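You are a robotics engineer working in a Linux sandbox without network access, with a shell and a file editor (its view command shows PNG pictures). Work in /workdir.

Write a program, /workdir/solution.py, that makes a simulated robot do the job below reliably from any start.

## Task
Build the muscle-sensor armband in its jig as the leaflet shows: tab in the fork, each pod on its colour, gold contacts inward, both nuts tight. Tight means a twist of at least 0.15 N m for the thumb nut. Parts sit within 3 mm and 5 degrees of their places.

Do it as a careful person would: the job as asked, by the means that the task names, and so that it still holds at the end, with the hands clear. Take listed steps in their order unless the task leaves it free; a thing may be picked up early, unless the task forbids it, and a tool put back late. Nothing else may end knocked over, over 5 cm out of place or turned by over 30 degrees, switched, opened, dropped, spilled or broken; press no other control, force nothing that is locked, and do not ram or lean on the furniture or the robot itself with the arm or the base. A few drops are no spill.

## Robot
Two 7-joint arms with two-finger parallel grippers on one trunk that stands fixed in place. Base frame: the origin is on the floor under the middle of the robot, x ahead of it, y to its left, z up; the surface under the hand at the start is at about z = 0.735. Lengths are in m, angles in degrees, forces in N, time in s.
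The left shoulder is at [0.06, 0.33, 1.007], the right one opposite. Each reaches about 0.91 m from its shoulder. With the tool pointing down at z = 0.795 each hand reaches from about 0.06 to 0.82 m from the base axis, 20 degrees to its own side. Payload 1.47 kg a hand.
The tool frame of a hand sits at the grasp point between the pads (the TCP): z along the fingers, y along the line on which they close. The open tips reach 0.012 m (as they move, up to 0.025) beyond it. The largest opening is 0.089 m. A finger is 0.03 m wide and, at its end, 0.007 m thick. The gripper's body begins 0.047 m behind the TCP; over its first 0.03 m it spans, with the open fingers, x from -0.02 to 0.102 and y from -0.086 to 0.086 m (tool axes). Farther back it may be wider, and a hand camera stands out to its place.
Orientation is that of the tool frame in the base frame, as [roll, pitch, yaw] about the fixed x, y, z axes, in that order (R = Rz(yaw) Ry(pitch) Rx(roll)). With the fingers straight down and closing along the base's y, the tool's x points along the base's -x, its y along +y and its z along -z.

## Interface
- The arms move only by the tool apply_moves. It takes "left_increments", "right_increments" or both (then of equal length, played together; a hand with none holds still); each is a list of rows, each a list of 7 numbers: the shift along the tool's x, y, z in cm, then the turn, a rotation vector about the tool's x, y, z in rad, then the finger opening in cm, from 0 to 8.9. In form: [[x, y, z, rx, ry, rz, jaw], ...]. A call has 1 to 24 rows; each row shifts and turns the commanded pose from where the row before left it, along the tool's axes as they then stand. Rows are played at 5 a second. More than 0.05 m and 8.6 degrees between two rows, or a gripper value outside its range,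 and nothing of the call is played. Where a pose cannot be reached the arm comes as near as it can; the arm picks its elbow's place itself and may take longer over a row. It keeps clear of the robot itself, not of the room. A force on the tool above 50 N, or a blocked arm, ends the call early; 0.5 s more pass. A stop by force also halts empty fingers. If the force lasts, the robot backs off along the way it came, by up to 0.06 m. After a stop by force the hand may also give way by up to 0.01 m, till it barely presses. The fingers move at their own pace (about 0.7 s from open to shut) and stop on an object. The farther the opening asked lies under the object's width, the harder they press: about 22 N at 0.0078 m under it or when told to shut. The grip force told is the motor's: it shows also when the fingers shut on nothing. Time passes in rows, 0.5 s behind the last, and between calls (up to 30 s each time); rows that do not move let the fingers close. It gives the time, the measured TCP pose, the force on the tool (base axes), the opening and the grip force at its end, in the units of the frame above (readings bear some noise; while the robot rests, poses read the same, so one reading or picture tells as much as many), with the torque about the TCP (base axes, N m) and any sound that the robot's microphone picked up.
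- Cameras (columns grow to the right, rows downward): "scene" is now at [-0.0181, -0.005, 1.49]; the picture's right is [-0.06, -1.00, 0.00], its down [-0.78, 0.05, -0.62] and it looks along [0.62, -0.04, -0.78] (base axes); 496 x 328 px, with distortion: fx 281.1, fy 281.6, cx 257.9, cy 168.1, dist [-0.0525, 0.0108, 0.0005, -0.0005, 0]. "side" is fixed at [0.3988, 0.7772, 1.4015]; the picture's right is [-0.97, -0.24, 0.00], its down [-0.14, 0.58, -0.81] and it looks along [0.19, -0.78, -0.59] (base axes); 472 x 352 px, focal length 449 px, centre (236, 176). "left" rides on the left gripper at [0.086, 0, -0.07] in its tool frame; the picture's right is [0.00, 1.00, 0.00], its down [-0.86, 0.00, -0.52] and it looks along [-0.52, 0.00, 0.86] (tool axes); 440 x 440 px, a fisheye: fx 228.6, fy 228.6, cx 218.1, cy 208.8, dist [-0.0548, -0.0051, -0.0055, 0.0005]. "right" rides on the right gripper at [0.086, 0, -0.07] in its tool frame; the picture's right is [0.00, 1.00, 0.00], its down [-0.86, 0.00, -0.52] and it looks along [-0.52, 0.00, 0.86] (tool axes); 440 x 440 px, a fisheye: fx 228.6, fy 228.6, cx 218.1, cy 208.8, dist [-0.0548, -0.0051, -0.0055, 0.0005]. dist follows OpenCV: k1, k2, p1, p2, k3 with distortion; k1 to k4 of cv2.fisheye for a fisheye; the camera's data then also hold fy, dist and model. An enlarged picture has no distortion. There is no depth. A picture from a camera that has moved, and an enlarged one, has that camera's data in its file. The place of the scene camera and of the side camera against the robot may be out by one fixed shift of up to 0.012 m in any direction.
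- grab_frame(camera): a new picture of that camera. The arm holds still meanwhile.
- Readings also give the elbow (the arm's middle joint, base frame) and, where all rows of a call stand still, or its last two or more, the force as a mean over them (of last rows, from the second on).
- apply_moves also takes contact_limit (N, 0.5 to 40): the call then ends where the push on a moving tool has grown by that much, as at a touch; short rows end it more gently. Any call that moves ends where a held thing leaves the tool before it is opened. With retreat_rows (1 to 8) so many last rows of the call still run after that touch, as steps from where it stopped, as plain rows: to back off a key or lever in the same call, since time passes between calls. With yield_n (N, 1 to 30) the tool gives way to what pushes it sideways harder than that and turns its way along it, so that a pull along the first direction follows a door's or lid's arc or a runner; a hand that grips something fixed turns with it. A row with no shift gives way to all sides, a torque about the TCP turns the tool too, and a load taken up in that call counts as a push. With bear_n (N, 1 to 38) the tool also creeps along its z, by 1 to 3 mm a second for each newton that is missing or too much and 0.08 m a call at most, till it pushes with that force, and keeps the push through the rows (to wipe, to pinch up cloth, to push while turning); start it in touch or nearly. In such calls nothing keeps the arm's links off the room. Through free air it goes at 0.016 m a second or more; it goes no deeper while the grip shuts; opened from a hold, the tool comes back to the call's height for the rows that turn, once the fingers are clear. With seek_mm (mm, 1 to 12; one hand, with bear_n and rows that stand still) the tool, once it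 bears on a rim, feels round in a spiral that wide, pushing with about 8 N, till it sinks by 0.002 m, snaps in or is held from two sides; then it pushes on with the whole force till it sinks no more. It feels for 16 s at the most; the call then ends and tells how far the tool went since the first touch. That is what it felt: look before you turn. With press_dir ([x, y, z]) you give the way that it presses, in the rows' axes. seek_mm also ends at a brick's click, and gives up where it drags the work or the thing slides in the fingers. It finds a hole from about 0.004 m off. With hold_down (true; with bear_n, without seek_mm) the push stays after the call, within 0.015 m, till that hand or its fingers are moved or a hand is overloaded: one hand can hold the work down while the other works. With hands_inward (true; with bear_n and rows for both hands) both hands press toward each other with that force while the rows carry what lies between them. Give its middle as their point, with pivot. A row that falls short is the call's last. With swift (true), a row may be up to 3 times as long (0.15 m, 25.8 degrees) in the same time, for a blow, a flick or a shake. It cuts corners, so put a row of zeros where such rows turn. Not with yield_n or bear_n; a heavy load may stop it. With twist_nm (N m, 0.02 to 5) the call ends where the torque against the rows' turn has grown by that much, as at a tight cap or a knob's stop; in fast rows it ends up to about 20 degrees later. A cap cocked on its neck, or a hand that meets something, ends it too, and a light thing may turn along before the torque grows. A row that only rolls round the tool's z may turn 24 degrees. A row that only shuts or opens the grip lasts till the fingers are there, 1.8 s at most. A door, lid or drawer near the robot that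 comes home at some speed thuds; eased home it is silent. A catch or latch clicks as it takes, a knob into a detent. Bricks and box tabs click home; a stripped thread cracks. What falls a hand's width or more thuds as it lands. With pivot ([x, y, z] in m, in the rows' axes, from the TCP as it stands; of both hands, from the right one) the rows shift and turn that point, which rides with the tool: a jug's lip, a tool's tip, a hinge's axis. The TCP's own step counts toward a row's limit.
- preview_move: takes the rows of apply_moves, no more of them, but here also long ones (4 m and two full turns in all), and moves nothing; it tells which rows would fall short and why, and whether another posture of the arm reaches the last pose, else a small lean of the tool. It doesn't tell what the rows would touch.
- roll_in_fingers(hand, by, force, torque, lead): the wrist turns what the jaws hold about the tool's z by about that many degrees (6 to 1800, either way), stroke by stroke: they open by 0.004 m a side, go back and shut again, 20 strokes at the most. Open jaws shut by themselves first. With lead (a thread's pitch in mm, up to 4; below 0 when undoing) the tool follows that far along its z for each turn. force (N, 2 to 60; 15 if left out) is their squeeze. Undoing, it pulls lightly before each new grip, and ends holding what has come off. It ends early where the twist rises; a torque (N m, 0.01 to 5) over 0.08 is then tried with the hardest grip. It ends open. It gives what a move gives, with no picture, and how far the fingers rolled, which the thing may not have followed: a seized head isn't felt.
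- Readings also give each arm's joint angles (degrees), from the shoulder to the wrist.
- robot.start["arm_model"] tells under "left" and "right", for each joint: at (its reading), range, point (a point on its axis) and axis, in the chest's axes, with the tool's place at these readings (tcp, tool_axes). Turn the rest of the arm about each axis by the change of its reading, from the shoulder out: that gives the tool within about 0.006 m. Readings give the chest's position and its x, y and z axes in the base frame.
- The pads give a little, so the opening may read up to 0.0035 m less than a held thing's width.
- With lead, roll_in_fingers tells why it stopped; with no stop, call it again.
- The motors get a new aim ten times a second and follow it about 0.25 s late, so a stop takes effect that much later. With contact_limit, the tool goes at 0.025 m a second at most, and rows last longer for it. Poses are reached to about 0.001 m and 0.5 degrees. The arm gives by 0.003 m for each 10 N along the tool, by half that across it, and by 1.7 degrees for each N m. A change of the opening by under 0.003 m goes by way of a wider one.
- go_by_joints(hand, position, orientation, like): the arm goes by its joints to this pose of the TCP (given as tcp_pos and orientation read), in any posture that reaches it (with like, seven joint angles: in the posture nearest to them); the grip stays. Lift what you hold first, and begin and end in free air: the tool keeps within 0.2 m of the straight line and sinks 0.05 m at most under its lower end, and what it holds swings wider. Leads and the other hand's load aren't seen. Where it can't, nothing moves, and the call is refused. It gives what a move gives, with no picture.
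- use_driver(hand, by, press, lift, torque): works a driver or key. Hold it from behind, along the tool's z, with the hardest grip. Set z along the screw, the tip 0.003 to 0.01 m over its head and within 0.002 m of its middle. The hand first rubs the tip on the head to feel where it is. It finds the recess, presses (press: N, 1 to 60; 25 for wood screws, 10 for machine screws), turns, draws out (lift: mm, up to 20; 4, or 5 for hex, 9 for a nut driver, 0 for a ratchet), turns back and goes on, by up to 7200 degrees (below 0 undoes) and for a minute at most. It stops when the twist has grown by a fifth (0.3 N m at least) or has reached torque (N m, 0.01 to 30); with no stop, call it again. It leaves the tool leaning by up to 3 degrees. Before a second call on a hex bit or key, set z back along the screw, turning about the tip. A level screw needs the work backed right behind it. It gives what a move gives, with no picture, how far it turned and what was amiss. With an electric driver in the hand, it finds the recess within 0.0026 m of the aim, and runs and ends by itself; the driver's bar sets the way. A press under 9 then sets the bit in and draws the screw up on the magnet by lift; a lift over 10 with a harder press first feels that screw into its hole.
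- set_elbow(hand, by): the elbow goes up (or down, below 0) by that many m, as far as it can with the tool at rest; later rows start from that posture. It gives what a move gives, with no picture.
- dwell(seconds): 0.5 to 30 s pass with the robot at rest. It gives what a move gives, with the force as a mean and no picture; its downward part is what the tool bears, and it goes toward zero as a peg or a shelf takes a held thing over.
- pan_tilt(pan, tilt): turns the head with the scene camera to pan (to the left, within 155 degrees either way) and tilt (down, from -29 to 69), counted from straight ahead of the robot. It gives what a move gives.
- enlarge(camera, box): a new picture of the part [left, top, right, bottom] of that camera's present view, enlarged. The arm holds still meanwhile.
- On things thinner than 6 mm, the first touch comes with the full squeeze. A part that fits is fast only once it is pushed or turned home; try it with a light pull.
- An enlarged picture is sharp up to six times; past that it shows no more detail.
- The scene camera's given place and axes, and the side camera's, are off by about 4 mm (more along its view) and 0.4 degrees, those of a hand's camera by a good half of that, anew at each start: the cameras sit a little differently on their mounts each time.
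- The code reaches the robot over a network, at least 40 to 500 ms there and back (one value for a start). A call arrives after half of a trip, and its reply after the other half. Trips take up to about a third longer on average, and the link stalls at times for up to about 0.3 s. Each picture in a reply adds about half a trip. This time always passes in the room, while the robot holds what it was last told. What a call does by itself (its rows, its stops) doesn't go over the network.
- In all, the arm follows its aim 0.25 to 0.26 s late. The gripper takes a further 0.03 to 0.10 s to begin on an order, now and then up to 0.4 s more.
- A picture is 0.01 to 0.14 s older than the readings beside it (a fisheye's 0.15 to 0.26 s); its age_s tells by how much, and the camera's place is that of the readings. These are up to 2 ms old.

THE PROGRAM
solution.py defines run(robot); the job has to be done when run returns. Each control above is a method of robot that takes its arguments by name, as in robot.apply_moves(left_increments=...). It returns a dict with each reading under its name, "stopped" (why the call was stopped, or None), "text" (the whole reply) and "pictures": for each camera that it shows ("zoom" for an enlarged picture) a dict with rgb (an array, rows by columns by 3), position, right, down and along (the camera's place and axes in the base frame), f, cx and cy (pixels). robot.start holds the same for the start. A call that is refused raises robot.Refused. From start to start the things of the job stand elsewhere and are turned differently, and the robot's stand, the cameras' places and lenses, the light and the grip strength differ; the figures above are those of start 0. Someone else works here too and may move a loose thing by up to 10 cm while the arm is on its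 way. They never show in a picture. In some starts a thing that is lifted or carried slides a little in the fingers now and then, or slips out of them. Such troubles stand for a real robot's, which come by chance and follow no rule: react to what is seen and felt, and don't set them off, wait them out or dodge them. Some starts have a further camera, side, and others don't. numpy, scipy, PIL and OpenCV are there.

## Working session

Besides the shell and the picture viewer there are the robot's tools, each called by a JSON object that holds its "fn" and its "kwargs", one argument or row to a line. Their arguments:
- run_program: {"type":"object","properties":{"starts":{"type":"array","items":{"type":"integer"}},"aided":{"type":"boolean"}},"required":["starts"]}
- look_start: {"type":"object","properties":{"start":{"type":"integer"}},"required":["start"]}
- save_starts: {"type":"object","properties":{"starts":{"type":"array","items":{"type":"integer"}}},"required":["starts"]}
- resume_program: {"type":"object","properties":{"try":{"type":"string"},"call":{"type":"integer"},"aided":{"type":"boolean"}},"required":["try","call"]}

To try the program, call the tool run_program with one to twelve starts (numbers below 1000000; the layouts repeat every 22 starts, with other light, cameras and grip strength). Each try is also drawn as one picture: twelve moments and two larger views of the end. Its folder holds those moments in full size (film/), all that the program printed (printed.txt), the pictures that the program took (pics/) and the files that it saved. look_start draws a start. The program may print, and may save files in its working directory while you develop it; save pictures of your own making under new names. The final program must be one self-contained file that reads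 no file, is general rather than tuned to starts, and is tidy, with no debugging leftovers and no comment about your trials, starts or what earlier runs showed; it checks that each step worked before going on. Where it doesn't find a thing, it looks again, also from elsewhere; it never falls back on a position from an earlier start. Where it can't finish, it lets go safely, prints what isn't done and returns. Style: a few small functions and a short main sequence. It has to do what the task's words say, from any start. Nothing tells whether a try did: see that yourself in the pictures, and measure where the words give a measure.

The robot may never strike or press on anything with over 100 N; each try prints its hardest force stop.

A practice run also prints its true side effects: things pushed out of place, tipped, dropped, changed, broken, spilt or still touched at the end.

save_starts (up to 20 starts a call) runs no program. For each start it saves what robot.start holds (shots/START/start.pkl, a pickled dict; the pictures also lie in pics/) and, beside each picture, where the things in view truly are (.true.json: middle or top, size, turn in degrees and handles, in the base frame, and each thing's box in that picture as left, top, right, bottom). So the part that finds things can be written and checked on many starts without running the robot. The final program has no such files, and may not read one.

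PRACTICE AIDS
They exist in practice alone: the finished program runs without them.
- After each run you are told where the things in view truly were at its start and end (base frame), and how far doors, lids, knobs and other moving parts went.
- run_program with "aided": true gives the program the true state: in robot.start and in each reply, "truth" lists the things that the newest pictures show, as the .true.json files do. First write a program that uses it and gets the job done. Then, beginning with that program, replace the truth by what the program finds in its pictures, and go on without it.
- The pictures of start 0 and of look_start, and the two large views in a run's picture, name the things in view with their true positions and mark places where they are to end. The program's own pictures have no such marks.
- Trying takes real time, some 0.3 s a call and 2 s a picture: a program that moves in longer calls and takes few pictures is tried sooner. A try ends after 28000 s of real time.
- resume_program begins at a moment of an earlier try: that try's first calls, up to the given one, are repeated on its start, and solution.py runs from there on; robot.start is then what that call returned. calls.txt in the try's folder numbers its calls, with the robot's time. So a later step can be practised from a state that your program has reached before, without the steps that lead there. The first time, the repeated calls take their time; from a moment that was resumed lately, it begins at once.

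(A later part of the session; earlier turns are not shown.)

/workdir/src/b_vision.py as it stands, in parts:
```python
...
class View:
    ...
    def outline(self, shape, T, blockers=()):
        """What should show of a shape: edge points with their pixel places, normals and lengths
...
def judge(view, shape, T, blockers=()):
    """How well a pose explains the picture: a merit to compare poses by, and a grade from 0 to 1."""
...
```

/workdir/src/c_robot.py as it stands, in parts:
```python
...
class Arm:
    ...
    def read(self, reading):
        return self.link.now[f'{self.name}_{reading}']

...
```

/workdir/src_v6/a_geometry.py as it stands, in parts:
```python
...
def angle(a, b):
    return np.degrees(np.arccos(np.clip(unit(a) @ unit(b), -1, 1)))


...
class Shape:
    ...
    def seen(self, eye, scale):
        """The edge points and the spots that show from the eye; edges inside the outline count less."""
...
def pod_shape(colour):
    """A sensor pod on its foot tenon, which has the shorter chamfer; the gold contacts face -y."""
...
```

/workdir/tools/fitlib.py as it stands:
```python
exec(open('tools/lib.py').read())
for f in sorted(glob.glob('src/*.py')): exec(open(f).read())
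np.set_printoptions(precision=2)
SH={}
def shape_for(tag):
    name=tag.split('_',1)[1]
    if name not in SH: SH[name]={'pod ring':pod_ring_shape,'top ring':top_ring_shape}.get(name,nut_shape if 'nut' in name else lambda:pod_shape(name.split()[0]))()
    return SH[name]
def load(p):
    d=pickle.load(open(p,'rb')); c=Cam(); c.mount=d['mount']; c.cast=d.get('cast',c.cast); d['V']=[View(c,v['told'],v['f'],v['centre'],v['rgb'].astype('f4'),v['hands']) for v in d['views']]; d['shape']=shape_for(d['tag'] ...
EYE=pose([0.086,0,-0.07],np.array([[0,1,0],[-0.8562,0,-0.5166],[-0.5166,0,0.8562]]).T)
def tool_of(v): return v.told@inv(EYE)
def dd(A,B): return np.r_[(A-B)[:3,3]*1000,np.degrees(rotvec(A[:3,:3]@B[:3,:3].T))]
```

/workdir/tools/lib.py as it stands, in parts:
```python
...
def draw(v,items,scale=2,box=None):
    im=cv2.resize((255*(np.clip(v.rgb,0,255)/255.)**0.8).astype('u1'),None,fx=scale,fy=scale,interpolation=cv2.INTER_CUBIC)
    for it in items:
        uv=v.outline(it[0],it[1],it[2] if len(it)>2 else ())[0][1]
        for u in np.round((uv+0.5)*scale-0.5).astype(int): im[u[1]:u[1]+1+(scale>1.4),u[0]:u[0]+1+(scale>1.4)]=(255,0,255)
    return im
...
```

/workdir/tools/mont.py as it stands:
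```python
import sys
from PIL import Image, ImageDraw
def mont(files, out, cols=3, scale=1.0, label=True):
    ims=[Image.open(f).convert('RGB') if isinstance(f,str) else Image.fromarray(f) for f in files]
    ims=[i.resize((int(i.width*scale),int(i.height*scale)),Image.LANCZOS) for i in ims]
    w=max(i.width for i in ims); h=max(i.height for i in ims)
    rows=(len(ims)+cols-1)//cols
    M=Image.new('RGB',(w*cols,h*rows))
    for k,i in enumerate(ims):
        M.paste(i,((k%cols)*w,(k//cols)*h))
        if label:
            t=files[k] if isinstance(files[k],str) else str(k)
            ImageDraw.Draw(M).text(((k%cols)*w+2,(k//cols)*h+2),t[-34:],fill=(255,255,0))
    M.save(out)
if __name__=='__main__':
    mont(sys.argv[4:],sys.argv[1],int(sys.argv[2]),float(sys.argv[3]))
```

```bash
cd /workdir; cat tools/lib.py; cat > tools/t48.py <<'E'
exec(open('tools/fitlib.py').read())
o={**pickle.load(open('/workdir/v/flip0.pkl','rb')),**pickle.load(open('/workdir/v/flip1.pkl','rb'))}
for kind in ('inspect','held'):
  for c in 'green yellow orange red black white purple blue'.split():
    m=np.array([v[5]-v[6] for v in o.values() if kind in v[0] and c in v[0]])
    print(kind,c,len(m),np.percentile(m,[0,5,25,50,75,100]).round(3))
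for k,v in sorted(o.items()):
    if v[5]-v[6]<0.03: print(k,v[0],np.round(v[3:],2),'tilt %.0f'%angle(v[1][:3,2],Z))
ims=[]
for n in (39,44,45,48,50):
    f='runs/027_start33/o%03d.pkl'%n; d=load(f); s=d['shape']
    for T in o[f][1:3]:
        v=d['V'][0]
        (_, uv, normal, length), (st, colour, area), share = v.outline(s, T, d['blockers'])
        print(n,'len %.0f area %.0f share %.2f'%(length.sum(),area.sum(),share),judge(v,s,T,d['blockers']))
        ims.append(draw(v,[(s,T,d['blockers'])],1))
mont(ims,'v/a.jpg',4,0.9,False)
E
OMP_NUM_THREADS=1 python3 tools/t48.py
```

```text
import pickle,sys,json,glob,os,time,numpy as np,cv2
sys.path.insert(0,'/workdir/tools')
from mont import mont
np.set_printoptions(suppress=True,precision=3,linewidth=190)
class Cam:
    def __init__(s): s.mount=np.eye(4); s.cast=(-0.25,-0.13)
def draw(v,items,scale=2,box=None):
    im=cv2.resize((255*(np.clip(v.rgb,0,255)/255.)**0.8).astype('u1'),None,fx=scale,fy=scale,interpolation=cv2.INTER_CUBIC)
    for it in items:
        uv=v.outline(it[0],it[1],it[2] if len(it)>2 else ())[0][1]
        for u in np.round((uv+0.5)*scale-0.5).astype(int): im[u[1]:u[1]+1+(scale>1.4),u[0]:u[0]+1+(scale>1.4)]=(255,0,255)
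    return im
def truth(s):
    T=json.load(open(f'/workdir/shots/{s}/pics/000_scene.true.json'))['things']
    return T
inspect green 57 [-0.05 -0.02 -0.    0.02  0.03  0.1 ]
inspect yellow 71 [-0.06 -0.02  0.01  0.04  0.06  0.16]
inspect orange 59 [-0.03 -0.01  0.02  0.03  0.06  0.11]
inspect red 85 [-0.08 -0.01  0.01  0.03  0.08  0.1 ]
inspect black 78 [-0.06 -0.02 -0.    0.01  0.03  0.07]
inspect white 76 [-0.    0.01  0.03  0.05  0.1   0.16]
inspect purple 75 [-0.03 -0.01  0.02  0.04  0.07  0.1 ]
inspect blue 58 [-0.03 -0.    0.02  0.04  0.07  0.18]
held green 23 [-0.04 -0.01  0.03  0.05  0.07  0.1 ]
held yellow 26 [-0.17 -0.08 -0.    0.04  0.07  0.11]
held orange 21 [0.01 0.02 0.04 0.08 0.09 0.13]
held red 28 [-0.09 -0.    0.04  0.05  0.07  0.13]
held black 27 [-0.04 -0.01  0.01  0.03  0.04  0.08]
held white 27 [-0.04 -0.03  0.04  0.05  0.09  0.17]
held purple 23 [0.   0.01 0.04 0.07 0.09 0.14]
held blue 22 [-0.03 -0.01  0.03  0.06  0.09  0.14]
runs/025_start10/o012.pkl inspect_green pod [98.41 83.59  0.78  0.75] tilt 0
runs/025_start10/o014.pkl inspect_black pod [84.44 73.46  0.77  0.76] tilt 0
runs/025_start10/o016.pkl inspect_purple pod [95.04 80.13  0.74  0.71] tilt 0
runs/025_start10/o021.pkl inspect_black pod [87.95 72.83  0.77  0.77] tilt 0
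runs/025_start10/o022.pkl held_black pod [80.38 57.87  0.81  0.78] tilt 2
runs/025_start10/o023.pkl inspect_black pod [92.95 72.9   0.81  0.79] tilt 0
runs/025_start10/o029.pkl inspect_green pod [80.7  64.54  0.79  0.76] tilt 1
runs/025_start10/o031.pkl inspect_green pod [89.25 74.55  0.8   0.8 ] tilt 0
runs/025_start10/o033.pkl inspect_yellow pod [93.9  79.14  0.84  0.84] tilt 0
runs/025_start10/o034.pkl held_yellow pod [78.85 59.55  0.76  0.73] tilt 1
runs/025_start10/o041.pkl inspect_red pod [101.58  81.91   0.86   0.84] tilt 0
runs/025_start10/o045.pkl inspect_black pod [88.38 77.41  0.8   0.81] tilt 0
runs/025_start10/o046.pkl held_black pod [94.61 69.71  0.81  0.78] tilt 1
runs/025_start10/o049.pkl inspect_white pod [89.01 77.77  0.76  0.74] tilt 0
runs/025_start11/o012.pkl inspect_green pod [99.21 84.71  0.84  0.82] tilt 0
runs/025_start11/o014.pkl inspect_black pod [88.64 78.35  0.81  0.8 ] tilt 0
runs/025_start11/o024.pkl inspect_orange pod [94.82 78.68  0.84  0.83] tilt 0
runs/025_start11/o026.pkl inspect_orange pod [93.72 75.77  0.82  0.81] tilt 0
runs/025_start11/o032.pkl inspect_green pod [87.98 71.52  0.82  0.8 ] tilt 0
runs/025_start11/o034.pkl inspect_green pod [93.65 73.56  0.81  0.79] tilt 0
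runs/025_start11/o036.pkl inspect_yellow pod [86.48 70.38  0.81  0.79] tilt 0
runs/025_start11/o037.pkl held_yellow pod [68.34 54.65  0.68  0.68] tilt 2
runs/025_start11/o038.pkl inspect_yellow pod [81.31 67.53  0.77  0.77] tilt 1
runs/025_start11/o040.pkl inspect_orange pod [84.95 67.01  0.73  0.71] tilt 0
runs/025_start11/o042.pkl inspect_orange pod [76.42 59.98  0.82  0.8 ] tilt 1
runs/025_start12/o013.pkl inspect_orange pod [99.58 85.55  0.79  0.77] tilt 0
runs/025_start12/o018.pkl inspect_red pod [90.3  76.75  0.82  0.83] tilt 0
runs/025_start12/o020.pkl inspect_red pod [101.95  82.85   0.88   0.87] tilt 0
runs/025_start12/o028.pkl inspect_green pod [77.47 57.63  0.79  0.77] tilt 0
runs/025_start12/o048.pkl inspect_orange pod [66.8  51.1   0.75  0.74] tilt 0
runs/025_start12/o050.pkl inspect_orange pod [66.43 53.98  0.78  0.79] tilt 0
runs/025_start12/o052.pkl inspect_red pod [97.14 77.23  0.87  0.85] tilt 0
runs/025_start12/o054.pkl inspect_red pod [85.15 66.4   0.85  0.83] tilt 0
runs/025_start12/o056.pkl inspect_black pod [89.73 77.81  0.79  0.81] tilt 0
runs/025_start12/o057.pkl held_black pod [93.4  72.12  0.8   0.79] tilt 2
runs/025_start12/o058.pkl inspect_black pod [81.13 66.73  0.78  0.78] tilt 1
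runs/025_start12/o068.pkl inspect_white pod [80.38 66.94  0.77  0.75] tilt 0
runs/025_start12/o076.pkl inspect_blue pod [70.93 53.41  0.84  0.81] tilt 0
runs/025_start12/o077.pkl held_blue pod [76.6  51.56  0.88  0.85] tilt 0
runs/025_start12/o078.pkl inspect_blue pod [80.49 60.05  0.83  0.81] tilt 0
runs/025_start13/o013.pkl inspect_green pod [95.98 88.22  0.76  0.75] tilt 0
runs/025_start13/o017.pkl inspect_black pod [96.21 84.77  0.8   0.78] tilt 0
runs/025_start13/o024.pkl inspect_black pod [80.08 66.36  0.74  0.74] tilt 0
runs/025_start13/o030.pkl inspect_red pod [106.25  97.79   0.78   0.76] tilt 0
runs/025_start13/o033.pkl inspect_white pod [98.52 79.91  0.7   0.68] tilt 0
runs/025_start13/o040.pkl inspect_red pod [114.65 102.52   0.82   0.8 ] tilt 0
runs/025_start13/o047.pkl inspect_green pod [92.37 85.13  0.74  0.74] tilt 0
runs/025_start13/o053.pkl inspect_green pod [79.44 70.    0.77  0.78] tilt 0
runs/025_start13/o056.pkl held_green pod [67.16 66.87  0.7   0.74] tilt 5
runs/025_start13/o057.pkl held_green pod [72.26 66.03  0.74  0.73] tilt 5
runs/025_start13/o065.pkl inspect_green pod [82.68 65.57  0.8   0.78] tilt 0
runs/025_start13/o067.pkl inspect_green pod [65.97 66.11  0.7   0.75] tilt 1
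runs/025_start13/o074.pkl inspect_yellow pod [90.28 73.    0.83  0.81] tilt 0
runs/025_start13/o076.pkl inspect_yellow pod [87.71 72.59  0.82  0.81] tilt 0
runs/025_start13/o082.pkl inspect_orange pod [61.39 50.5   0.59  0.6 ] tilt 0
runs/025_start13/o089.pkl inspect_red pod [81.26 60.44  0.83  0.81] tilt 0
runs/025_start13/o094.pkl inspect_red pod [83.37 62.79  0.83  0.81] tilt 0
runs/025_start13/o108.pkl inspect_black pod [151.93 165.9    0.67   0.73] tilt 70
runs/025_start13/o118.pkl held_black pod [96.55 68.96  0.74  0.73] tilt 0
runs/025_start13/o119.pkl inspect_black pod [118.17  95.19   0.76   0.74] tilt 0
runs/025_start13/o123.pkl inspect_black pod [90.07 75.05  0.81  0.81] tilt 0
runs/025_start13/o136.pkl held_black pod [92.09 65.87  0.73  0.72] tilt 1
runs/025_start13/o141.pkl inspect_black pod [84.82 72.91  0.78  0.79] tilt 0
runs/025_start13/o142.pkl held_black pod [83.84 67.21  0.82  0.82] tilt 1
runs/025_start13/o143.pkl inspect_black pod [71.49 64.15  0.74  0.75] tilt 2
runs/025_start13/o148.pkl held_white pod [71.85 58.82  0.71  0.72] tilt 1
runs/025_start13/o154.pkl held_purple pod [54.13 36.23  0.79  0.78] tilt 0
runs/025_start13/o160.pkl inspect_purple pod [87.18 70.59  0.78  0.77] tilt 0
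runs/025_start13/o164.pkl held_blue pod [87.16 65.96  0.8   0.8 ] tilt 2
runs/025_start13/o165.pkl inspect_blue pod [80.47 65.99  0.78  0.78] tilt 1
runs/025_start14/o015.pkl inspect_black pod [99.92 88.9   0.81  0.8 ] tilt 0
runs/025_start14/o020.pkl inspect_red pod [80.45 63.36  0.83  0.8 ] tilt 1
runs/025_start14/o022.pkl inspect_red pod [82.91 69.15  0.79  0.79] tilt 0
runs/025_start14/o026.pkl inspect_white pod [89.16 68.79  0.75  0.73] tilt 1
runs/025_start14/o036.pkl inspect_yellow pod [79.16 70.15  0.76  0.78] tilt 1
runs/025_start14/o038.pkl inspect_yellow pod [85.15 67.64  0.8   0.79] tilt 0
runs/025_start14/o040.pkl inspect_orange pod [79.65 63.51  0.73  0.72] tilt 0
runs/025_start14/o044.pkl inspect_red pod [92.06 75.98  0.83  0.82] tilt 0
runs/025_start14/o048.pkl inspect_black pod [85.28 74.4   0.79  0.8 ] tilt 0
runs/025_start14/o050.pkl inspect_black pod [67.56 77.28  0.77  0.76] tilt 179
runs/025_start14/o052.pkl inspect_black pod [70.71 77.42  0.73  0.73] tilt 179
runs/025_start14/o054.pkl inspect_black pod [79.15 70.07  0.74  0.72] tilt 1
runs/025_start14/o058.pkl inspect_black pod [83.17 73.93  0.77  0.76] tilt 0
runs/025_start14/o059.pkl inspect_black pod [71.93 58.93  0.73  0.71] tilt 2
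runs/025_start14/o065.pkl inspect_purple pod [92.36 78.11  0.83  0.83] tilt 0
runs/025_start14/o067.pkl inspect_purple pod [85.93 69.32  0.78  0.76] tilt 0
runs/025_start14/o069.pkl inspect_purple pod [72.17 65.    0.7   0.73] tilt 0
runs/025_start14/o070.pkl held_purple pod [93.6  69.29  0.81  0.78] tilt 2
runs/025_start14/o071.pkl inspect_purple pod [81.38 68.47  0.74  0.74] tilt 0
runs/025_start14/o075.pkl inspect_purple pod [88.11 71.6   0.8   0.78] tilt 0
runs/025_start14/o085.pkl inspect_blue pod [91.52 73.28  0.83  0.81] tilt 0
runs/025_start14/o086.pkl held_blue pod [86.48 66.31  0.83  0.82] tilt 0
runs/025_start14/o087.pkl inspect_blue pod [74.87 58.09  0.76  0.73] tilt 1
runs/025_start15/o012.pkl inspect_green pod [137.28 121.69   0.75   0.73] tilt 0
runs/025_start15/o017.pkl inspect_white pod [100.34  84.84   0.86   0.84] tilt 0
runs/025_start15/o019.pkl inspect_blue pod [102.03  86.87   0.67   0.65] tilt 0
runs/025_start15/o024.pkl inspect_green pod [70.7  51.71  0.8   0.77] tilt 0
runs/025_start15/o026.pkl inspect_green pod [77.4  56.86  0.81  0.79] tilt 0
runs/025_start15/o029.pkl held_yellow pod [80.94 63.33  0.69  0.69] tilt 3
runs/025_start15/o036.pkl inspect_red pod [87.79 69.56  0.83  0.8 ] tilt 0
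runs/025_start15/o038.pkl inspect_red pod [77.3  64.5   0.78  0.78] tilt 0
runs/025_start15/o040.pkl inspect_black pod [90.3  77.35  0.8   0.81] tilt 0
runs/025_start15/o042.pkl inspect_black pod [87.49 72.44  0.82  0.81] tilt 1
runs/025_start15/o044.pkl inspect_white pod [89.97 70.95  0.82  0.79] tilt 0
runs/025_start15/o062.pkl inspect_blue pod [86.11 78.06  0.8   0.83] tilt 0
runs/025_start16/o013.pkl inspect_red pod [77.43 71.68  0.76  0.77] tilt 1
runs/025_start16/o014.pkl inspect_black pod [85.01 79.94  0.77  0.79] tilt 0
runs/025_start16/o015.pkl inspect_white pod [92.28 80.68  0.76  0.75] tilt 0
runs/025_start16/o016.pkl inspect_purple pod [109.31  96.9    0.77   0.75] tilt 0
runs/025_start16/o017.pkl inspect_red pod [86.51 70.64  0.82  0.8 ] tilt 0
runs/025_start16/o018.pkl held_red pod [84.58 66.74  0.83  0.81] tilt 1
runs/025_start16/o019.pkl inspect_red pod [83.02 73.02  0.78  0.8 ] tilt 0
runs/025_start16/o027.pkl inspect_green pod [75.07 66.86  0.75  0.77] tilt 0
runs/025_start16/o029.pkl inspect_yellow pod [74.16 57.76  0.84  0.83] tilt 0
runs/025_start16/o030.pkl held_yellow pod [62.08 41.11  0.65  0.82] tilt 0
runs/025_start16/o031.pkl inspect_yellow pod [62.34 52.82  0.78  0.79] tilt 0
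runs/025_start16/o033.pkl inspect_yellow pod [78.49 58.58  0.83  0.8 ] tilt 0
runs/025_start16/o034.pkl held_yellow pod [59.84 45.02  0.64  0.64] tilt 3
runs/025_start16/o035.pkl inspect_yellow pod [60.67 48.58  0.7   0.71] tilt 0
runs/025_start16/o037.pkl inspect_orange pod [61.02 49.47  0.75  0.75] tilt 1
runs/025_start16/o038.pkl held_orange pod [87.79 61.54  0.85  0.84] tilt 4
runs/025_start16/o039.pkl inspect_orange pod [83.71 62.33  0.83  0.8 ] tilt 0
runs/025_start16/o045.pkl inspect_black pod [90.32 72.49  0.81  0.79] tilt 0
runs/025_start16/o046.pkl held_black pod [79.81 60.64  0.8   0.79] tilt 1
runs/025_start16/o047.pkl inspect_black pod [78.49 68.3   0.76  0.79] tilt 1
runs/025_start16/o049.pkl inspect_white pod [67.72 54.    0.65  0.63] tilt 0
runs/025_start16/o051.pkl inspect_white pod [81.2  65.53  0.76  0.74] tilt 0
runs/025_start16/o053.pkl inspect_purple pod [91.08 76.01  0.81  0.81] tilt 0
runs/025_start16/o057.pkl inspect_blue pod [81.83 66.65  0.77  0.76] tilt 0
runs/025_start16/o059.pkl inspect_blue pod [79.07 65.71  0.78  0.77] tilt 0
runs/025_start9/o015.pkl inspect_black pod [88.22 77.77  0.77  0.77] tilt 0
runs/025_start9/o028.pkl inspect_green pod [81.15 72.53  0.79  0.81] tilt 0
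runs/025_start9/o030.pkl inspect_green pod [87.92 72.18  0.8   0.79] tilt 0
runs/025_start9/o032.pkl inspect_yellow pod [56.29 56.38  0.75  0.82] tilt 0
runs/025_start9/o033.pkl held_yellow pod [59.29 29.98  0.67  0.77] tilt 1
runs/025_start9/o034.pkl inspect_yellow pod [80.51 62.31  0.83  0.82] tilt 0
runs/025_start9/o037.pkl held_yellow pod [66.56 52.16  0.69  0.66] tilt 3
runs/025_start9/o038.pkl inspect_yellow pod [87.86 71.3   0.81  0.79] tilt 0
runs/025_start9/o040.pkl inspect_orange pod [79.56 64.84  0.78  0.78] tilt 0
runs/025_start9/o044.pkl inspect_red pod [92.73 73.12  0.85  0.82] tilt 0
runs/025_start9/o048.pkl inspect_black pod [89.61 72.14  0.81  0.79] tilt 0
runs/025_start9/o049.pkl held_black pod [74.15 64.9   0.73  0.77] tilt 1
runs/025_start9/o052.pkl inspect_white pod [62.14 53.68  0.65  0.65] tilt 0
runs/025_start9/o053.pkl held_white pod [63.5  41.88  0.6   0.58] tilt 1
runs/025_start9/o056.pkl inspect_purple pod [84.68 72.34  0.78  0.79] tilt 0
runs/025_start9/o057.pkl held_purple pod [76.3  60.59  0.84  0.84] tilt 1
runs/025_start9/o058.pkl inspect_purple pod [75.31 60.13  0.79  0.77] tilt 0
runs/025_start9/o062.pkl inspect_blue pod [85.5  67.77  0.81  0.79] tilt 0
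runs/027_start17/o013.pkl inspect_black pod [83.68 76.68  0.75  0.76] tilt 0
runs/027_start17/o014.pkl inspect_white pod [88.17 77.56  0.77  0.75] tilt 0
runs/027_start17/o024.pkl inspect_green pod [88.87 69.06  0.8   0.78] tilt 0
runs/027_start17/o026.pkl inspect_green pod [80.33 66.98  0.76  0.75] tilt 0
runs/027_start17/o032.pkl inspect_orange pod [73.74 53.87  0.62  0.6 ] tilt 0
runs/027_start17/o036.pkl inspect_red pod [86.14 72.16  0.81  0.8 ] tilt 0
runs/027_start17/o038.pkl inspect_red pod [82.99 66.13  0.82  0.8 ] tilt 0
runs/027_start17/o040.pkl inspect_black pod [85.02 70.18  0.78  0.78] tilt 1
runs/027_start17/o042.pkl inspect_black pod [86.15 73.68  0.8   0.82] tilt 1
runs/027_start17/o044.pkl inspect_white pod [73.96 58.01  0.82  0.82] tilt 0
runs/027_start17/o052.pkl inspect_blue pod [88.79 76.66  0.81  0.82] tilt 0
runs/027_start18/o012.pkl inspect_green pod [81.12 75.4   0.77  0.79] tilt 0
runs/027_start18/o015.pkl inspect_black pod [95.74 80.73  0.67  0.67] tilt 0
runs/027_start18/o016.pkl held_black pod [113.77  94.44   0.64   0.65] tilt 2
runs/027_start18/o023.pkl inspect_green pod [88.13 71.48  0.82  0.8 ] tilt 0
runs/027_start18/o025.pkl inspect_green pod [91.74 74.2   0.82  0.8 ] tilt 0
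runs/027_start18/o037.pkl inspect_red pod [81.38 66.36  0.81  0.8 ] tilt 0
runs/027_start18/o039.pkl inspect_black pod [79.33 66.77  0.76  0.76] tilt 1
runs/027_start18/o040.pkl held_black pod [87.8  69.26  0.81  0.8 ] tilt 1
runs/027_start18/o043.pkl inspect_white pod [75.13 58.98  0.71  0.7 ] tilt 0
runs/027_start18/o047.pkl inspect_purple pod [81.74 68.95  0.8   0.78] tilt 0
runs/027_start18/o053.pkl inspect_blue pod [90.87 70.58  0.83  0.8 ] tilt 0
runs/027_start19/o012.pkl inspect_green pod [92.99 80.72  0.79  0.77] tilt 0
runs/027_start19/o017.pkl held_yellow pod [114.62 101.     0.65   0.68] tilt 1
runs/027_start19/o032.pkl inspect_green pod [54.8  48.41  0.75  0.77] tilt 0
runs/027_start19/o033.pkl held_green pod [67.74 41.    0.8   0.81] tilt 2
runs/027_start19/o034.pkl inspect_green pod [73.37 54.18  0.83  0.81] tilt 0
runs/027_start19/o036.pkl inspect_yellow pod [79.92 58.56  0.8   0.78] tilt 0
runs/027_start19/o040.pkl inspect_orange pod [61.09 46.29  0.77  0.74] tilt 0
runs/027_start19/o042.pkl inspect_orange pod [75.93 58.25  0.81  0.79] tilt 0
runs/027_start19/o045.pkl held_red pod [84.2  63.32  0.86  0.87] tilt 2
runs/027_start19/o046.pkl inspect_red pod [71.05 56.43  0.81  0.81] tilt 0
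runs/027_start19/o048.pkl inspect_black pod [89.67 72.73  0.82  0.8 ] tilt 0
runs/027_start19/o049.pkl held_black pod [75.07 60.57  0.8   0.78] tilt 2
runs/027_start19/o050.pkl inspect_black pod [61.43 58.67  0.68  0.69] tilt 4
runs/027_start19/o052.pkl inspect_white pod [85.12 68.71  0.79  0.77] tilt 0
runs/027_start19/o058.pkl inspect_purple pod [75.21 59.35  0.75  0.73] tilt 0
runs/027_start20/o015.pkl inspect_purple pod [84.92 76.36  0.8   0.81] tilt 0
runs/027_start20/o025.pkl inspect_green pod [66.61 50.69  0.79  0.78] tilt 0
runs/027_start20/o029.pkl inspect_yellow pod [84.15 70.08  0.8   0.79] tilt 0
runs/027_start20/o031.pkl inspect_yellow pod [87.68 71.15  0.81  0.8 ] tilt 0
runs/027_start20/o033.pkl inspect_orange pod [95.38 75.87  0.85  0.83] tilt 0
runs/027_start20/o037.pkl inspect_red pod [91.88 77.04  0.83  0.83] tilt 0
runs/027_start20/o039.pkl inspect_red pod [83.94 67.38  0.83  0.82] tilt 0
runs/027_start20/o042.pkl held_black pod [84.67 68.76  0.79  0.79] tilt 2
runs/027_start20/o043.pkl inspect_black pod [68.26 60.55  0.71  0.72] tilt 5
runs/027_start20/o049.pkl inspect_purple pod [82.78 74.57  0.77  0.8 ] tilt 0
runs/027_start20/o051.pkl inspect_purple pod [86.86 70.6   0.79  0.78] tilt 0
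runs/027_start20/o055.pkl inspect_blue pod [80.83 66.41  0.79  0.78] tilt 0
runs/027_start21/o013.pkl inspect_red pod [88.68 78.05  0.8   0.79] tilt 0
runs/027_start21/o016.pkl inspect_blue pod [89.76 78.78  0.81  0.81] tilt 0
runs/027_start21/o018.pkl held_red pod [114.12  91.37   0.79   0.78] tilt 1
runs/027_start21/o026.pkl held_green pod [79.4  63.78  0.85  0.86] tilt 1
runs/027_start21/o033.pkl inspect_yellow pod [86.8  71.97  0.8   0.79] tilt 0
runs/027_start21/o034.pkl held_yellow pod [54.72 52.19  0.57  0.59] tilt 9
runs/027_start21/o037.pkl inspect_yellow pod [98.54 78.05  0.85  0.83] tilt 14
runs/027_start21/o039.pkl inspect_yellow pod [93.96 76.33  0.82  0.8 ] tilt 0
runs/027_start21/o046.pkl held_red pod [95.53 66.79  0.86  0.83] tilt 0
runs/027_start21/o047.pkl inspect_red pod [78.54 65.96  0.81  0.81] tilt 0
runs/027_start21/o049.pkl inspect_black pod [78.25 61.54  0.75  0.73] tilt 0
runs/027_start21/o050.pkl held_black pod [88.71 70.21  0.79  0.81] tilt 3
runs/027_start21/o051.pkl inspect_black pod [84.85 73.26  0.8   0.82] tilt 1
runs/027_start21/o058.pkl held_purple pod [89.29 64.96  0.84  0.81] tilt 2
runs/027_start21/o059.pkl inspect_purple pod [68.8  58.34  0.74  0.75] tilt 0
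runs/027_start21/o061.pkl inspect_blue pod [95.33 77.53  0.84  0.83] tilt 0
runs/027_start21/o063.pkl inspect_blue pod [82.4  64.94  0.76  0.74] tilt 0
runs/027_start29/o012.pkl inspect_green pod [82.69 74.62  0.79  0.79] tilt 1
runs/027_start29/o013.pkl inspect_black pod [85.5  76.37  0.78  0.78] tilt 0
runs/027_start29/o015.pkl inspect_white pod [101.39  86.17   0.83   0.81] tilt 1
runs/027_start29/o016.pkl inspect_purple pod [144.14 129.77   0.78   0.76] tilt 0
runs/027_start29/o017.pkl inspect_blue pod [90.5  79.24  0.79  0.78] tilt 0
runs/027_start29/o018.pkl inspect_black pod [99.8  84.05  0.7   0.7 ] tilt 0
runs/027_start29/o019.pkl held_black pod [130.57 103.03   0.71   0.68] tilt 2
runs/027_start29/o022.pkl inspect_yellow pod [98.07 76.69  0.87  0.84] tilt 0
runs/027_start29/o026.pkl inspect_white pod [68.43 58.47  0.69  0.7 ] tilt 1
runs/027_start29/o028.pkl inspect_white pod [77.87 61.19  0.71  0.69] tilt 0
runs/027_start29/o030.pkl inspect_green pod [67.82 57.29  0.72  0.72] tilt 0
runs/027_start29/o032.pkl inspect_green pod [79.44 68.96  0.77  0.78] tilt 0
runs/027_start29/o038.pkl inspect_green pod [70.91 62.16  0.72  0.74] tilt 0
runs/027_start29/o040.pkl inspect_green pod [79.24 70.2   0.75  0.77] tilt 0
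runs/027_start29/o042.pkl inspect_yellow pod [75.14 61.48  0.74  0.74] tilt 0
runs/027_start29/o046.pkl inspect_orange pod [82.12 65.03  0.71  0.69] tilt 0
runs/027_start29/o053.pkl inspect_orange pod [83.15 68.66  0.81  0.79] tilt 0
runs/027_start29/o055.pkl inspect_orange pod [84.63 62.29  0.68  0.65] tilt 0
runs/027_start29/o059.pkl inspect_red pod [99.93 79.54  0.88  0.85] tilt 0
runs/027_start29/o060.pkl held_red pod [97.86 70.09  0.81  0.79] tilt 4
runs/027_start29/o061.pkl inspect_red pod [72.16 61.92  0.8   0.79] tilt 0
runs/027_start29/o065.pkl inspect_black pod [77.3  66.98  0.76  0.77] tilt 0
runs/027_start29/o067.pkl inspect_white pod [80.64 64.18  0.72  0.7 ] tilt 0
runs/027_start29/o072.pkl held_purple pod [99.2  83.65  0.78  0.77] tilt 7
runs/027_start29/o073.pkl inspect_purple pod [97.5  84.27  0.83  0.81] tilt 1
runs/027_start29/o075.pkl inspect_blue pod [82.79 69.27  0.79  0.78] tilt 0
runs/027_start29/o086.pkl inspect_blue pod [85.87 69.12  0.8   0.78] tilt 0
runs/027_start32/o012.pkl inspect_green pod [88.36 83.13  0.74  0.74] tilt 0
runs/027_start32/o022.pkl inspect_purple pod [103.38  86.94   0.77   0.74] tilt 0
runs/027_start32/o027.pkl inspect_black pod [88.68 73.25  0.79  0.78] tilt 0
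runs/027_start32/o029.pkl inspect_black pod [89.39 72.1   0.81  0.79] tilt 0
runs/027_start32/o071.pkl inspect_green pod [79.36 68.34  0.79  0.79] tilt 0
runs/027_start32/o073.pkl inspect_green pod [86.73 71.63  0.8   0.79] tilt 0
runs/027_start32/o075.pkl inspect_green pod [73.87 63.64  0.75  0.75] tilt 0
runs/027_start32/o076.pkl held_green pod [76.27 57.65  0.82  0.8 ] tilt 3
runs/027_start32/o077.pkl inspect_green pod [76.97 68.41  0.75  0.76] tilt 0
runs/027_start32/o079.pkl inspect_yellow pod [83.62 75.5   0.79  0.83] tilt 1
runs/027_start32/o080.pkl held_yellow pod [85.79 71.45  0.74  0.75] tilt 2
runs/027_start32/o081.pkl inspect_yellow pod [83.9  73.99  0.8   0.82] tilt 0
runs/027_start32/o084.pkl held_orange pod [88.44 64.21  0.73  0.71] tilt 2
runs/027_start32/o087.pkl inspect_red pod [96.52 79.16  0.85  0.84] tilt 0
runs/027_start32/o090.pkl inspect_red pod [74.22 61.27  0.75  0.75] tilt 0
runs/027_start32/o092.pkl inspect_black pod [84.77 69.86  0.79  0.77] tilt 0
runs/027_start32/o094.pkl inspect_black pod [77.6  62.    0.73  0.71] tilt 0
runs/027_start32/o098.pkl inspect_white pod [101.72  97.7    0.59   0.57] tilt 89
runs/027_start32/o116.pkl inspect_white pod [86.21 83.73  0.59  0.58] tilt 90
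runs/027_start33/o013.pkl inspect_black pod [81.8  71.14  0.77  0.76] tilt 0
runs/027_start33/o016.pkl held_blue pod [79.78 62.34  0.67  0.7 ] tilt 1
runs/027_start33/o019.pkl inspect_orange pod [89.35 76.32  0.81  0.82] tilt 0
runs/027_start33/o021.pkl inspect_orange pod [98.19 76.36  0.85  0.83] tilt 0
runs/027_start33/o027.pkl inspect_green pod [91.23 72.01  0.83  0.81] tilt 0
runs/027_start33/o028.pkl held_green pod [102.61  75.87   0.84   0.81] tilt 3
runs/027_start33/o033.pkl inspect_yellow pod [93.04 72.43  0.84  0.82] tilt 0
runs/027_start33/o035.pkl inspect_orange pod [85.   65.13  0.72  0.7 ] tilt 0
runs/027_start33/o046.pkl inspect_red pod [87.04 80.37  0.81  0.85] tilt 0
runs/027_start33/o048.pkl inspect_red pod [82.61 80.61  0.78  0.86] tilt 0
runs/027_start33/o049.pkl held_red pod [63.23 60.4   0.74  0.84] tilt 2
runs/027_start33/o050.pkl inspect_red pod [78.32 76.14  0.81  0.88] tilt 0
runs/027_start33/o052.pkl inspect_black pod [96.43 75.79  0.83  0.81] tilt 0
runs/027_start33/o053.pkl held_black pod [81.35 57.86  0.76  0.73] tilt 2
runs/027_start33/o054.pkl inspect_black pod [81.95 68.56  0.79  0.79] tilt 0
runs/027_start33/o061.pkl held_white pod [128.88 126.74   0.7    0.7 ] tilt 12
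runs/027_start33/o066.pkl held_white pod [97.36 98.8   0.58  0.61] tilt 5
runs/027_start33/o068.pkl held_white pod [138.91 136.72   0.78   0.81] tilt 92
runs/027_start33/o076.pkl inspect_purple pod [81.7  72.16  0.75  0.77] tilt 0
runs/027_start33/o078.pkl inspect_purple pod [71.64 54.49  0.7   0.68] tilt 0
runs/027_start33/o080.pkl inspect_blue pod [89.65 76.63  0.82  0.83] tilt 0
runs/027_start33/o081.pkl held_blue pod [87.67 64.41  0.81  0.79] tilt 2
runs/027_start35/o012.pkl inspect_green pod [97.13 84.44  0.74  0.73] tilt 0
runs/027_start35/o018.pkl inspect_black pod [86.64 71.83  0.79  0.78] tilt 0
runs/027_start35/o020.pkl inspect_black pod [86.64 75.05  0.78  0.79] tilt 0
runs/027_start35/o030.pkl inspect_green pod [79.19 70.78  0.77  0.78] tilt 0
runs/027_start35/o032.pkl inspect_green pod [89.83 72.72  0.8   0.78] tilt 0
runs/027_start35/o034.pkl inspect_yellow pod [78.87 67.43  0.77  0.76] tilt 0
runs/027_start35/o035.pkl held_yellow pod [68.26 56.41  0.68  0.7 ] tilt 2
runs/027_start35/o036.pkl inspect_yellow pod [93.53 73.84  0.84  0.81] tilt 0
runs/027_start35/o038.pkl inspect_orange pod [56.78 52.03  0.61  0.63] tilt 0
runs/027_start35/o039.pkl held_orange pod [73.38 53.08  0.69  0.66] tilt 2
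runs/027_start35/o040.pkl inspect_orange pod [81.   69.45  0.79  0.8 ] tilt 0
runs/027_start35/o044.pkl inspect_red pod [78.74 58.81  0.81  0.8 ] tilt 0
runs/027_start35/o046.pkl inspect_black pod [80.21 65.72  0.74  0.74] tilt 0
runs/027_start35/o048.pkl inspect_black pod [88.77 69.07  0.82  0.8 ] tilt 1
runs/027_start35/o052.pkl inspect_white pod [65.18 53.03  0.73  0.71] tilt 0
runs/027_start35/o056.pkl inspect_purple pod [76.98 63.25  0.77  0.75] tilt 1
runs/027_start35/o062.pkl inspect_blue pod [74.73 59.85  0.75  0.73] tilt 1
runs/027_start35/o063.pkl held_blue pod [82.83 66.84  0.78  0.79] tilt 2
runs/027_start35/o064.pkl inspect_blue pod [81.46 64.12  0.78  0.77] tilt 0
runs/027_start38/o013.pkl inspect_red pod [78.47 71.58  0.76  0.77] tilt 0
runs/027_start38/o014.pkl inspect_black pod [81.41 78.55  0.74  0.78] tilt 0
runs/027_start38/o015.pkl inspect_white pod [88.4  77.64  0.76  0.74] tilt 0
runs/027_start38/o017.pkl inspect_red pod [84.88 70.07  0.8   0.79] tilt 0
runs/027_start38/o019.pkl inspect_red pod [77.42 66.54  0.73  0.74] tilt 0
runs/027_start38/o025.pkl inspect_green pod [83.16 66.37  0.79  0.77] tilt 0
runs/027_start38/o027.pkl inspect_green pod [84.95 69.26  0.79  0.78] tilt 0
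runs/027_start38/o032.pkl inspect_yellow pod [94.95 89.08  0.68  0.71] tilt 0
runs/027_start38/o037.pkl inspect_orange pod [61.62 47.58  0.75  0.73] tilt 0
runs/027_start38/o038.pkl held_orange pod [81.24 57.97  0.85  0.83] tilt 3
runs/027_start38/o039.pkl inspect_orange pod [78.95 61.96  0.81  0.8 ] tilt 0
runs/027_start38/o043.pkl inspect_red pod [72.68 65.12  0.76  0.76] tilt 1
runs/027_start38/o045.pkl inspect_black pod [91.6  72.43  0.82  0.79] tilt 1
runs/027_start38/o047.pkl inspect_black pod [72.46 61.75  0.73  0.73] tilt 1
runs/027_start38/o049.pkl inspect_white pod [75.23 60.76  0.68  0.68] tilt 0
runs/027_start38/o050.pkl held_white pod [85.23 63.14  0.77  0.74] tilt 2
runs/027_start38/o053.pkl inspect_purple pod [74.93 67.48  0.74  0.75] tilt 1
runs/027_start38/o056.pkl inspect_purple pod [65.46 55.72  0.72  0.72] tilt 1
runs/027_start38/o060.pkl inspect_blue pod [85.83 67.22  0.8   0.77] tilt 0
39 len 172 area 57 share 1.00 (np.float64(99.19619094253936), np.float64(0.8788240979449318))
39 len 217 area 58 share 1.00 (np.float64(95.13773956122142), np.float64(0.7774747017371478))
44 len 154 area 16 share 0.86 (np.float64(56.109455076108425), np.float64(0.8072080932354719))
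44 len 107 area 13 share 0.86 (np.float64(44.452924907364654), np.float64(0.771392535061045))
45 len 167 area 21 share 0.91 (np.float64(69.08665983609511), np.float64(0.7702975977277033))
45 len 115 area 14 share 0.91 (np.float64(48.157564382170605), np.float64(0.7344041402702778))
48 len 227 area 45 share 1.00 (np.float64(91.82214496759178), np.float64(0.7904724568413548))
48 len 176 area 45 share 1.00 (np.float64(85.20385384199224), np.float64(0.8380981712253944))
50 len 202 area 34 share 0.92 (np.float64(78.8387974805087), np.float64(0.7897275017629531))
50 len 157 area 34 share 0.92 (np.float64(76.73079177881682), np.float64(0.8619903637768138))
```

View /workdir/v/a.jpg

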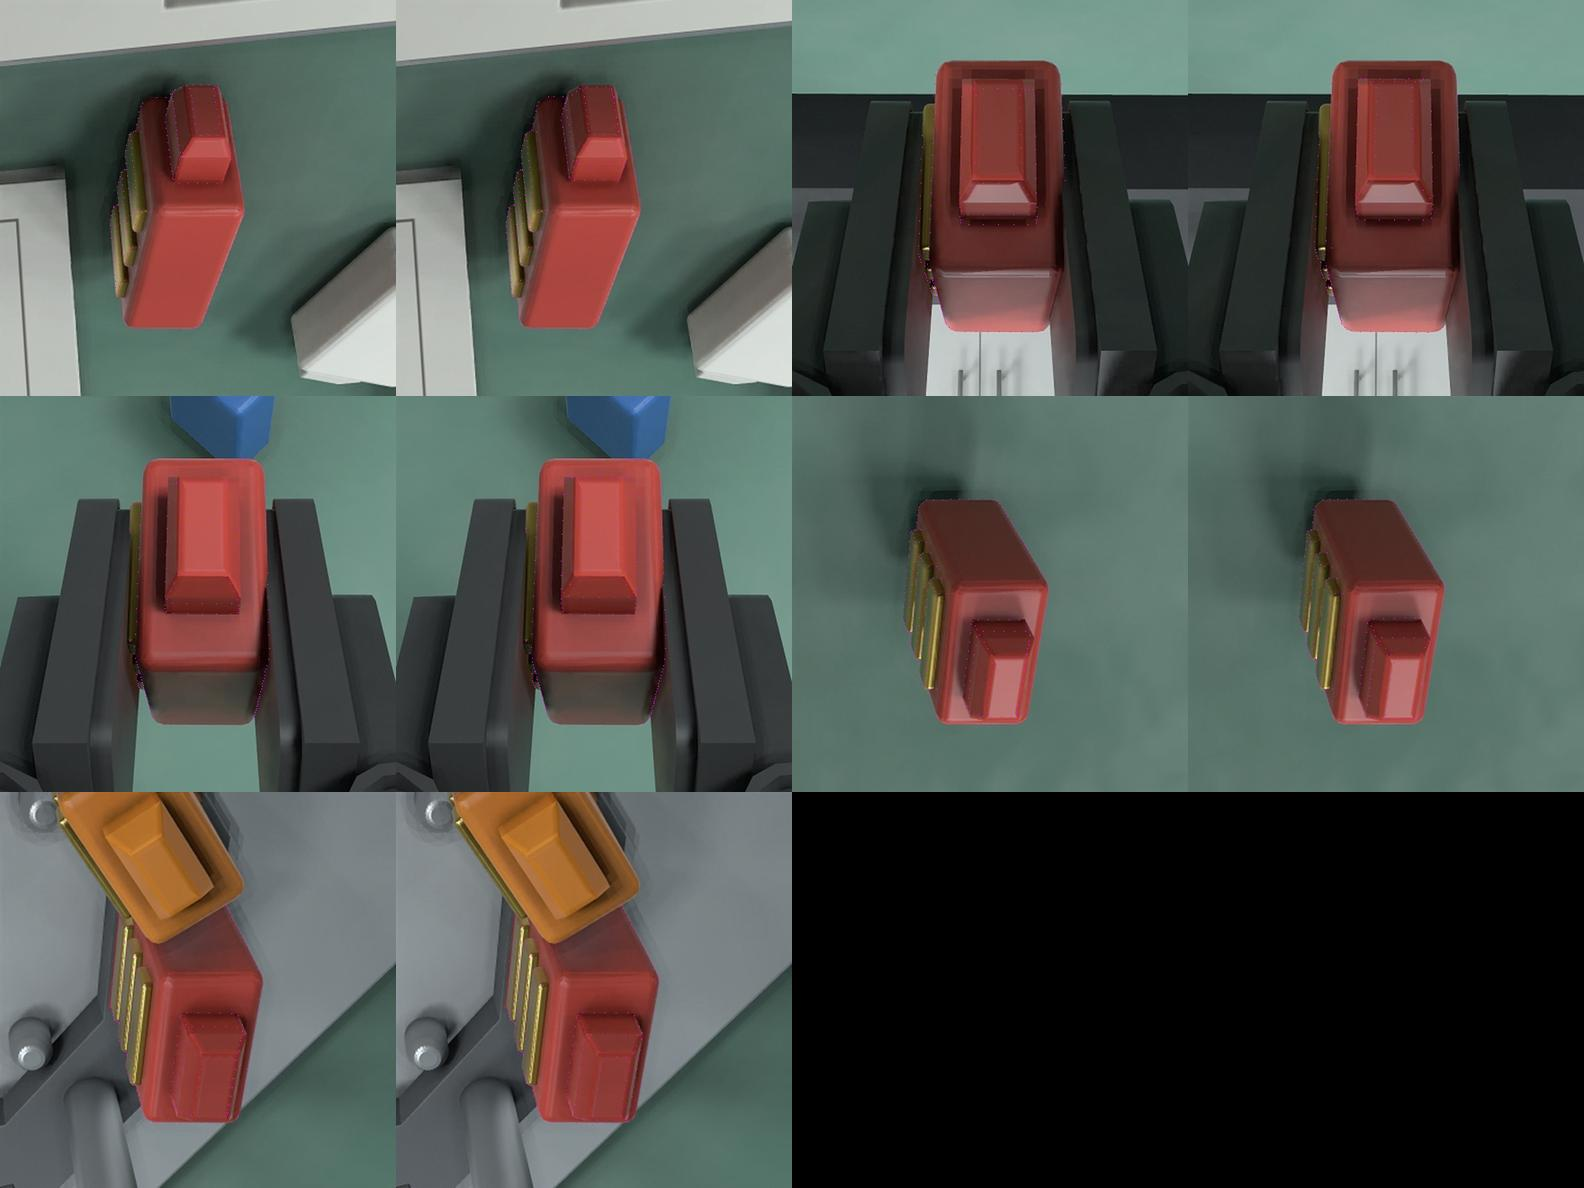

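```bash
cd /workdir; cat > tools/t49.py <<'E'
exec(open('tools/fitlib.py').read())
s=pod_shape('red')
for eye in ([0.03,0.005,0.0273+0.13],[0.03,0.005,0.0273-0.13]):
    E,S=s.seen(np.array(eye),6000)
    z=np.round(np.abs(E[:,2]*1000-27.3),0); L=np.linalg.norm(E[:,3:6],axis=1)*1000
    print([(int(k),int((z==k).sum()),round(L[z==k].sum(),1)) for k in np.unique(z) if k>15])
E
python3 tools/t49.py
```

```text
[(16, 47, np.float64(42.5)), (17, 9, np.float64(12.7)), (18, 14, np.float64(9.9)), (19, 3, np.float64(1.8)), (20, 3, np.float64(1.8)), (21, 3, np.float64(1.8)), (22, 28, np.float64(19.8)), (23, 4, np.float64(2.4)), (24, 4, np.float64(2.4)), (25, 4, np.float64(2.4)), (26, 4, np.float64(2.4)), (27, 20, np.float64(13.3))]
[(16, 47, np.float64(42.5)), (17, 9, np.float64(12.7)), (18, 14, np.float64(9.9)), (19, 3, np.float64(2.1)), (20, 3, np.float64(2.1)), (22, 3, np.float64(2.1)), (24, 31, np.float64(21.9)), (25, 4, np.float64(2.4)), (26, 4, np.float64(2.4)), (27, 24, np.float64(15.4))]
```

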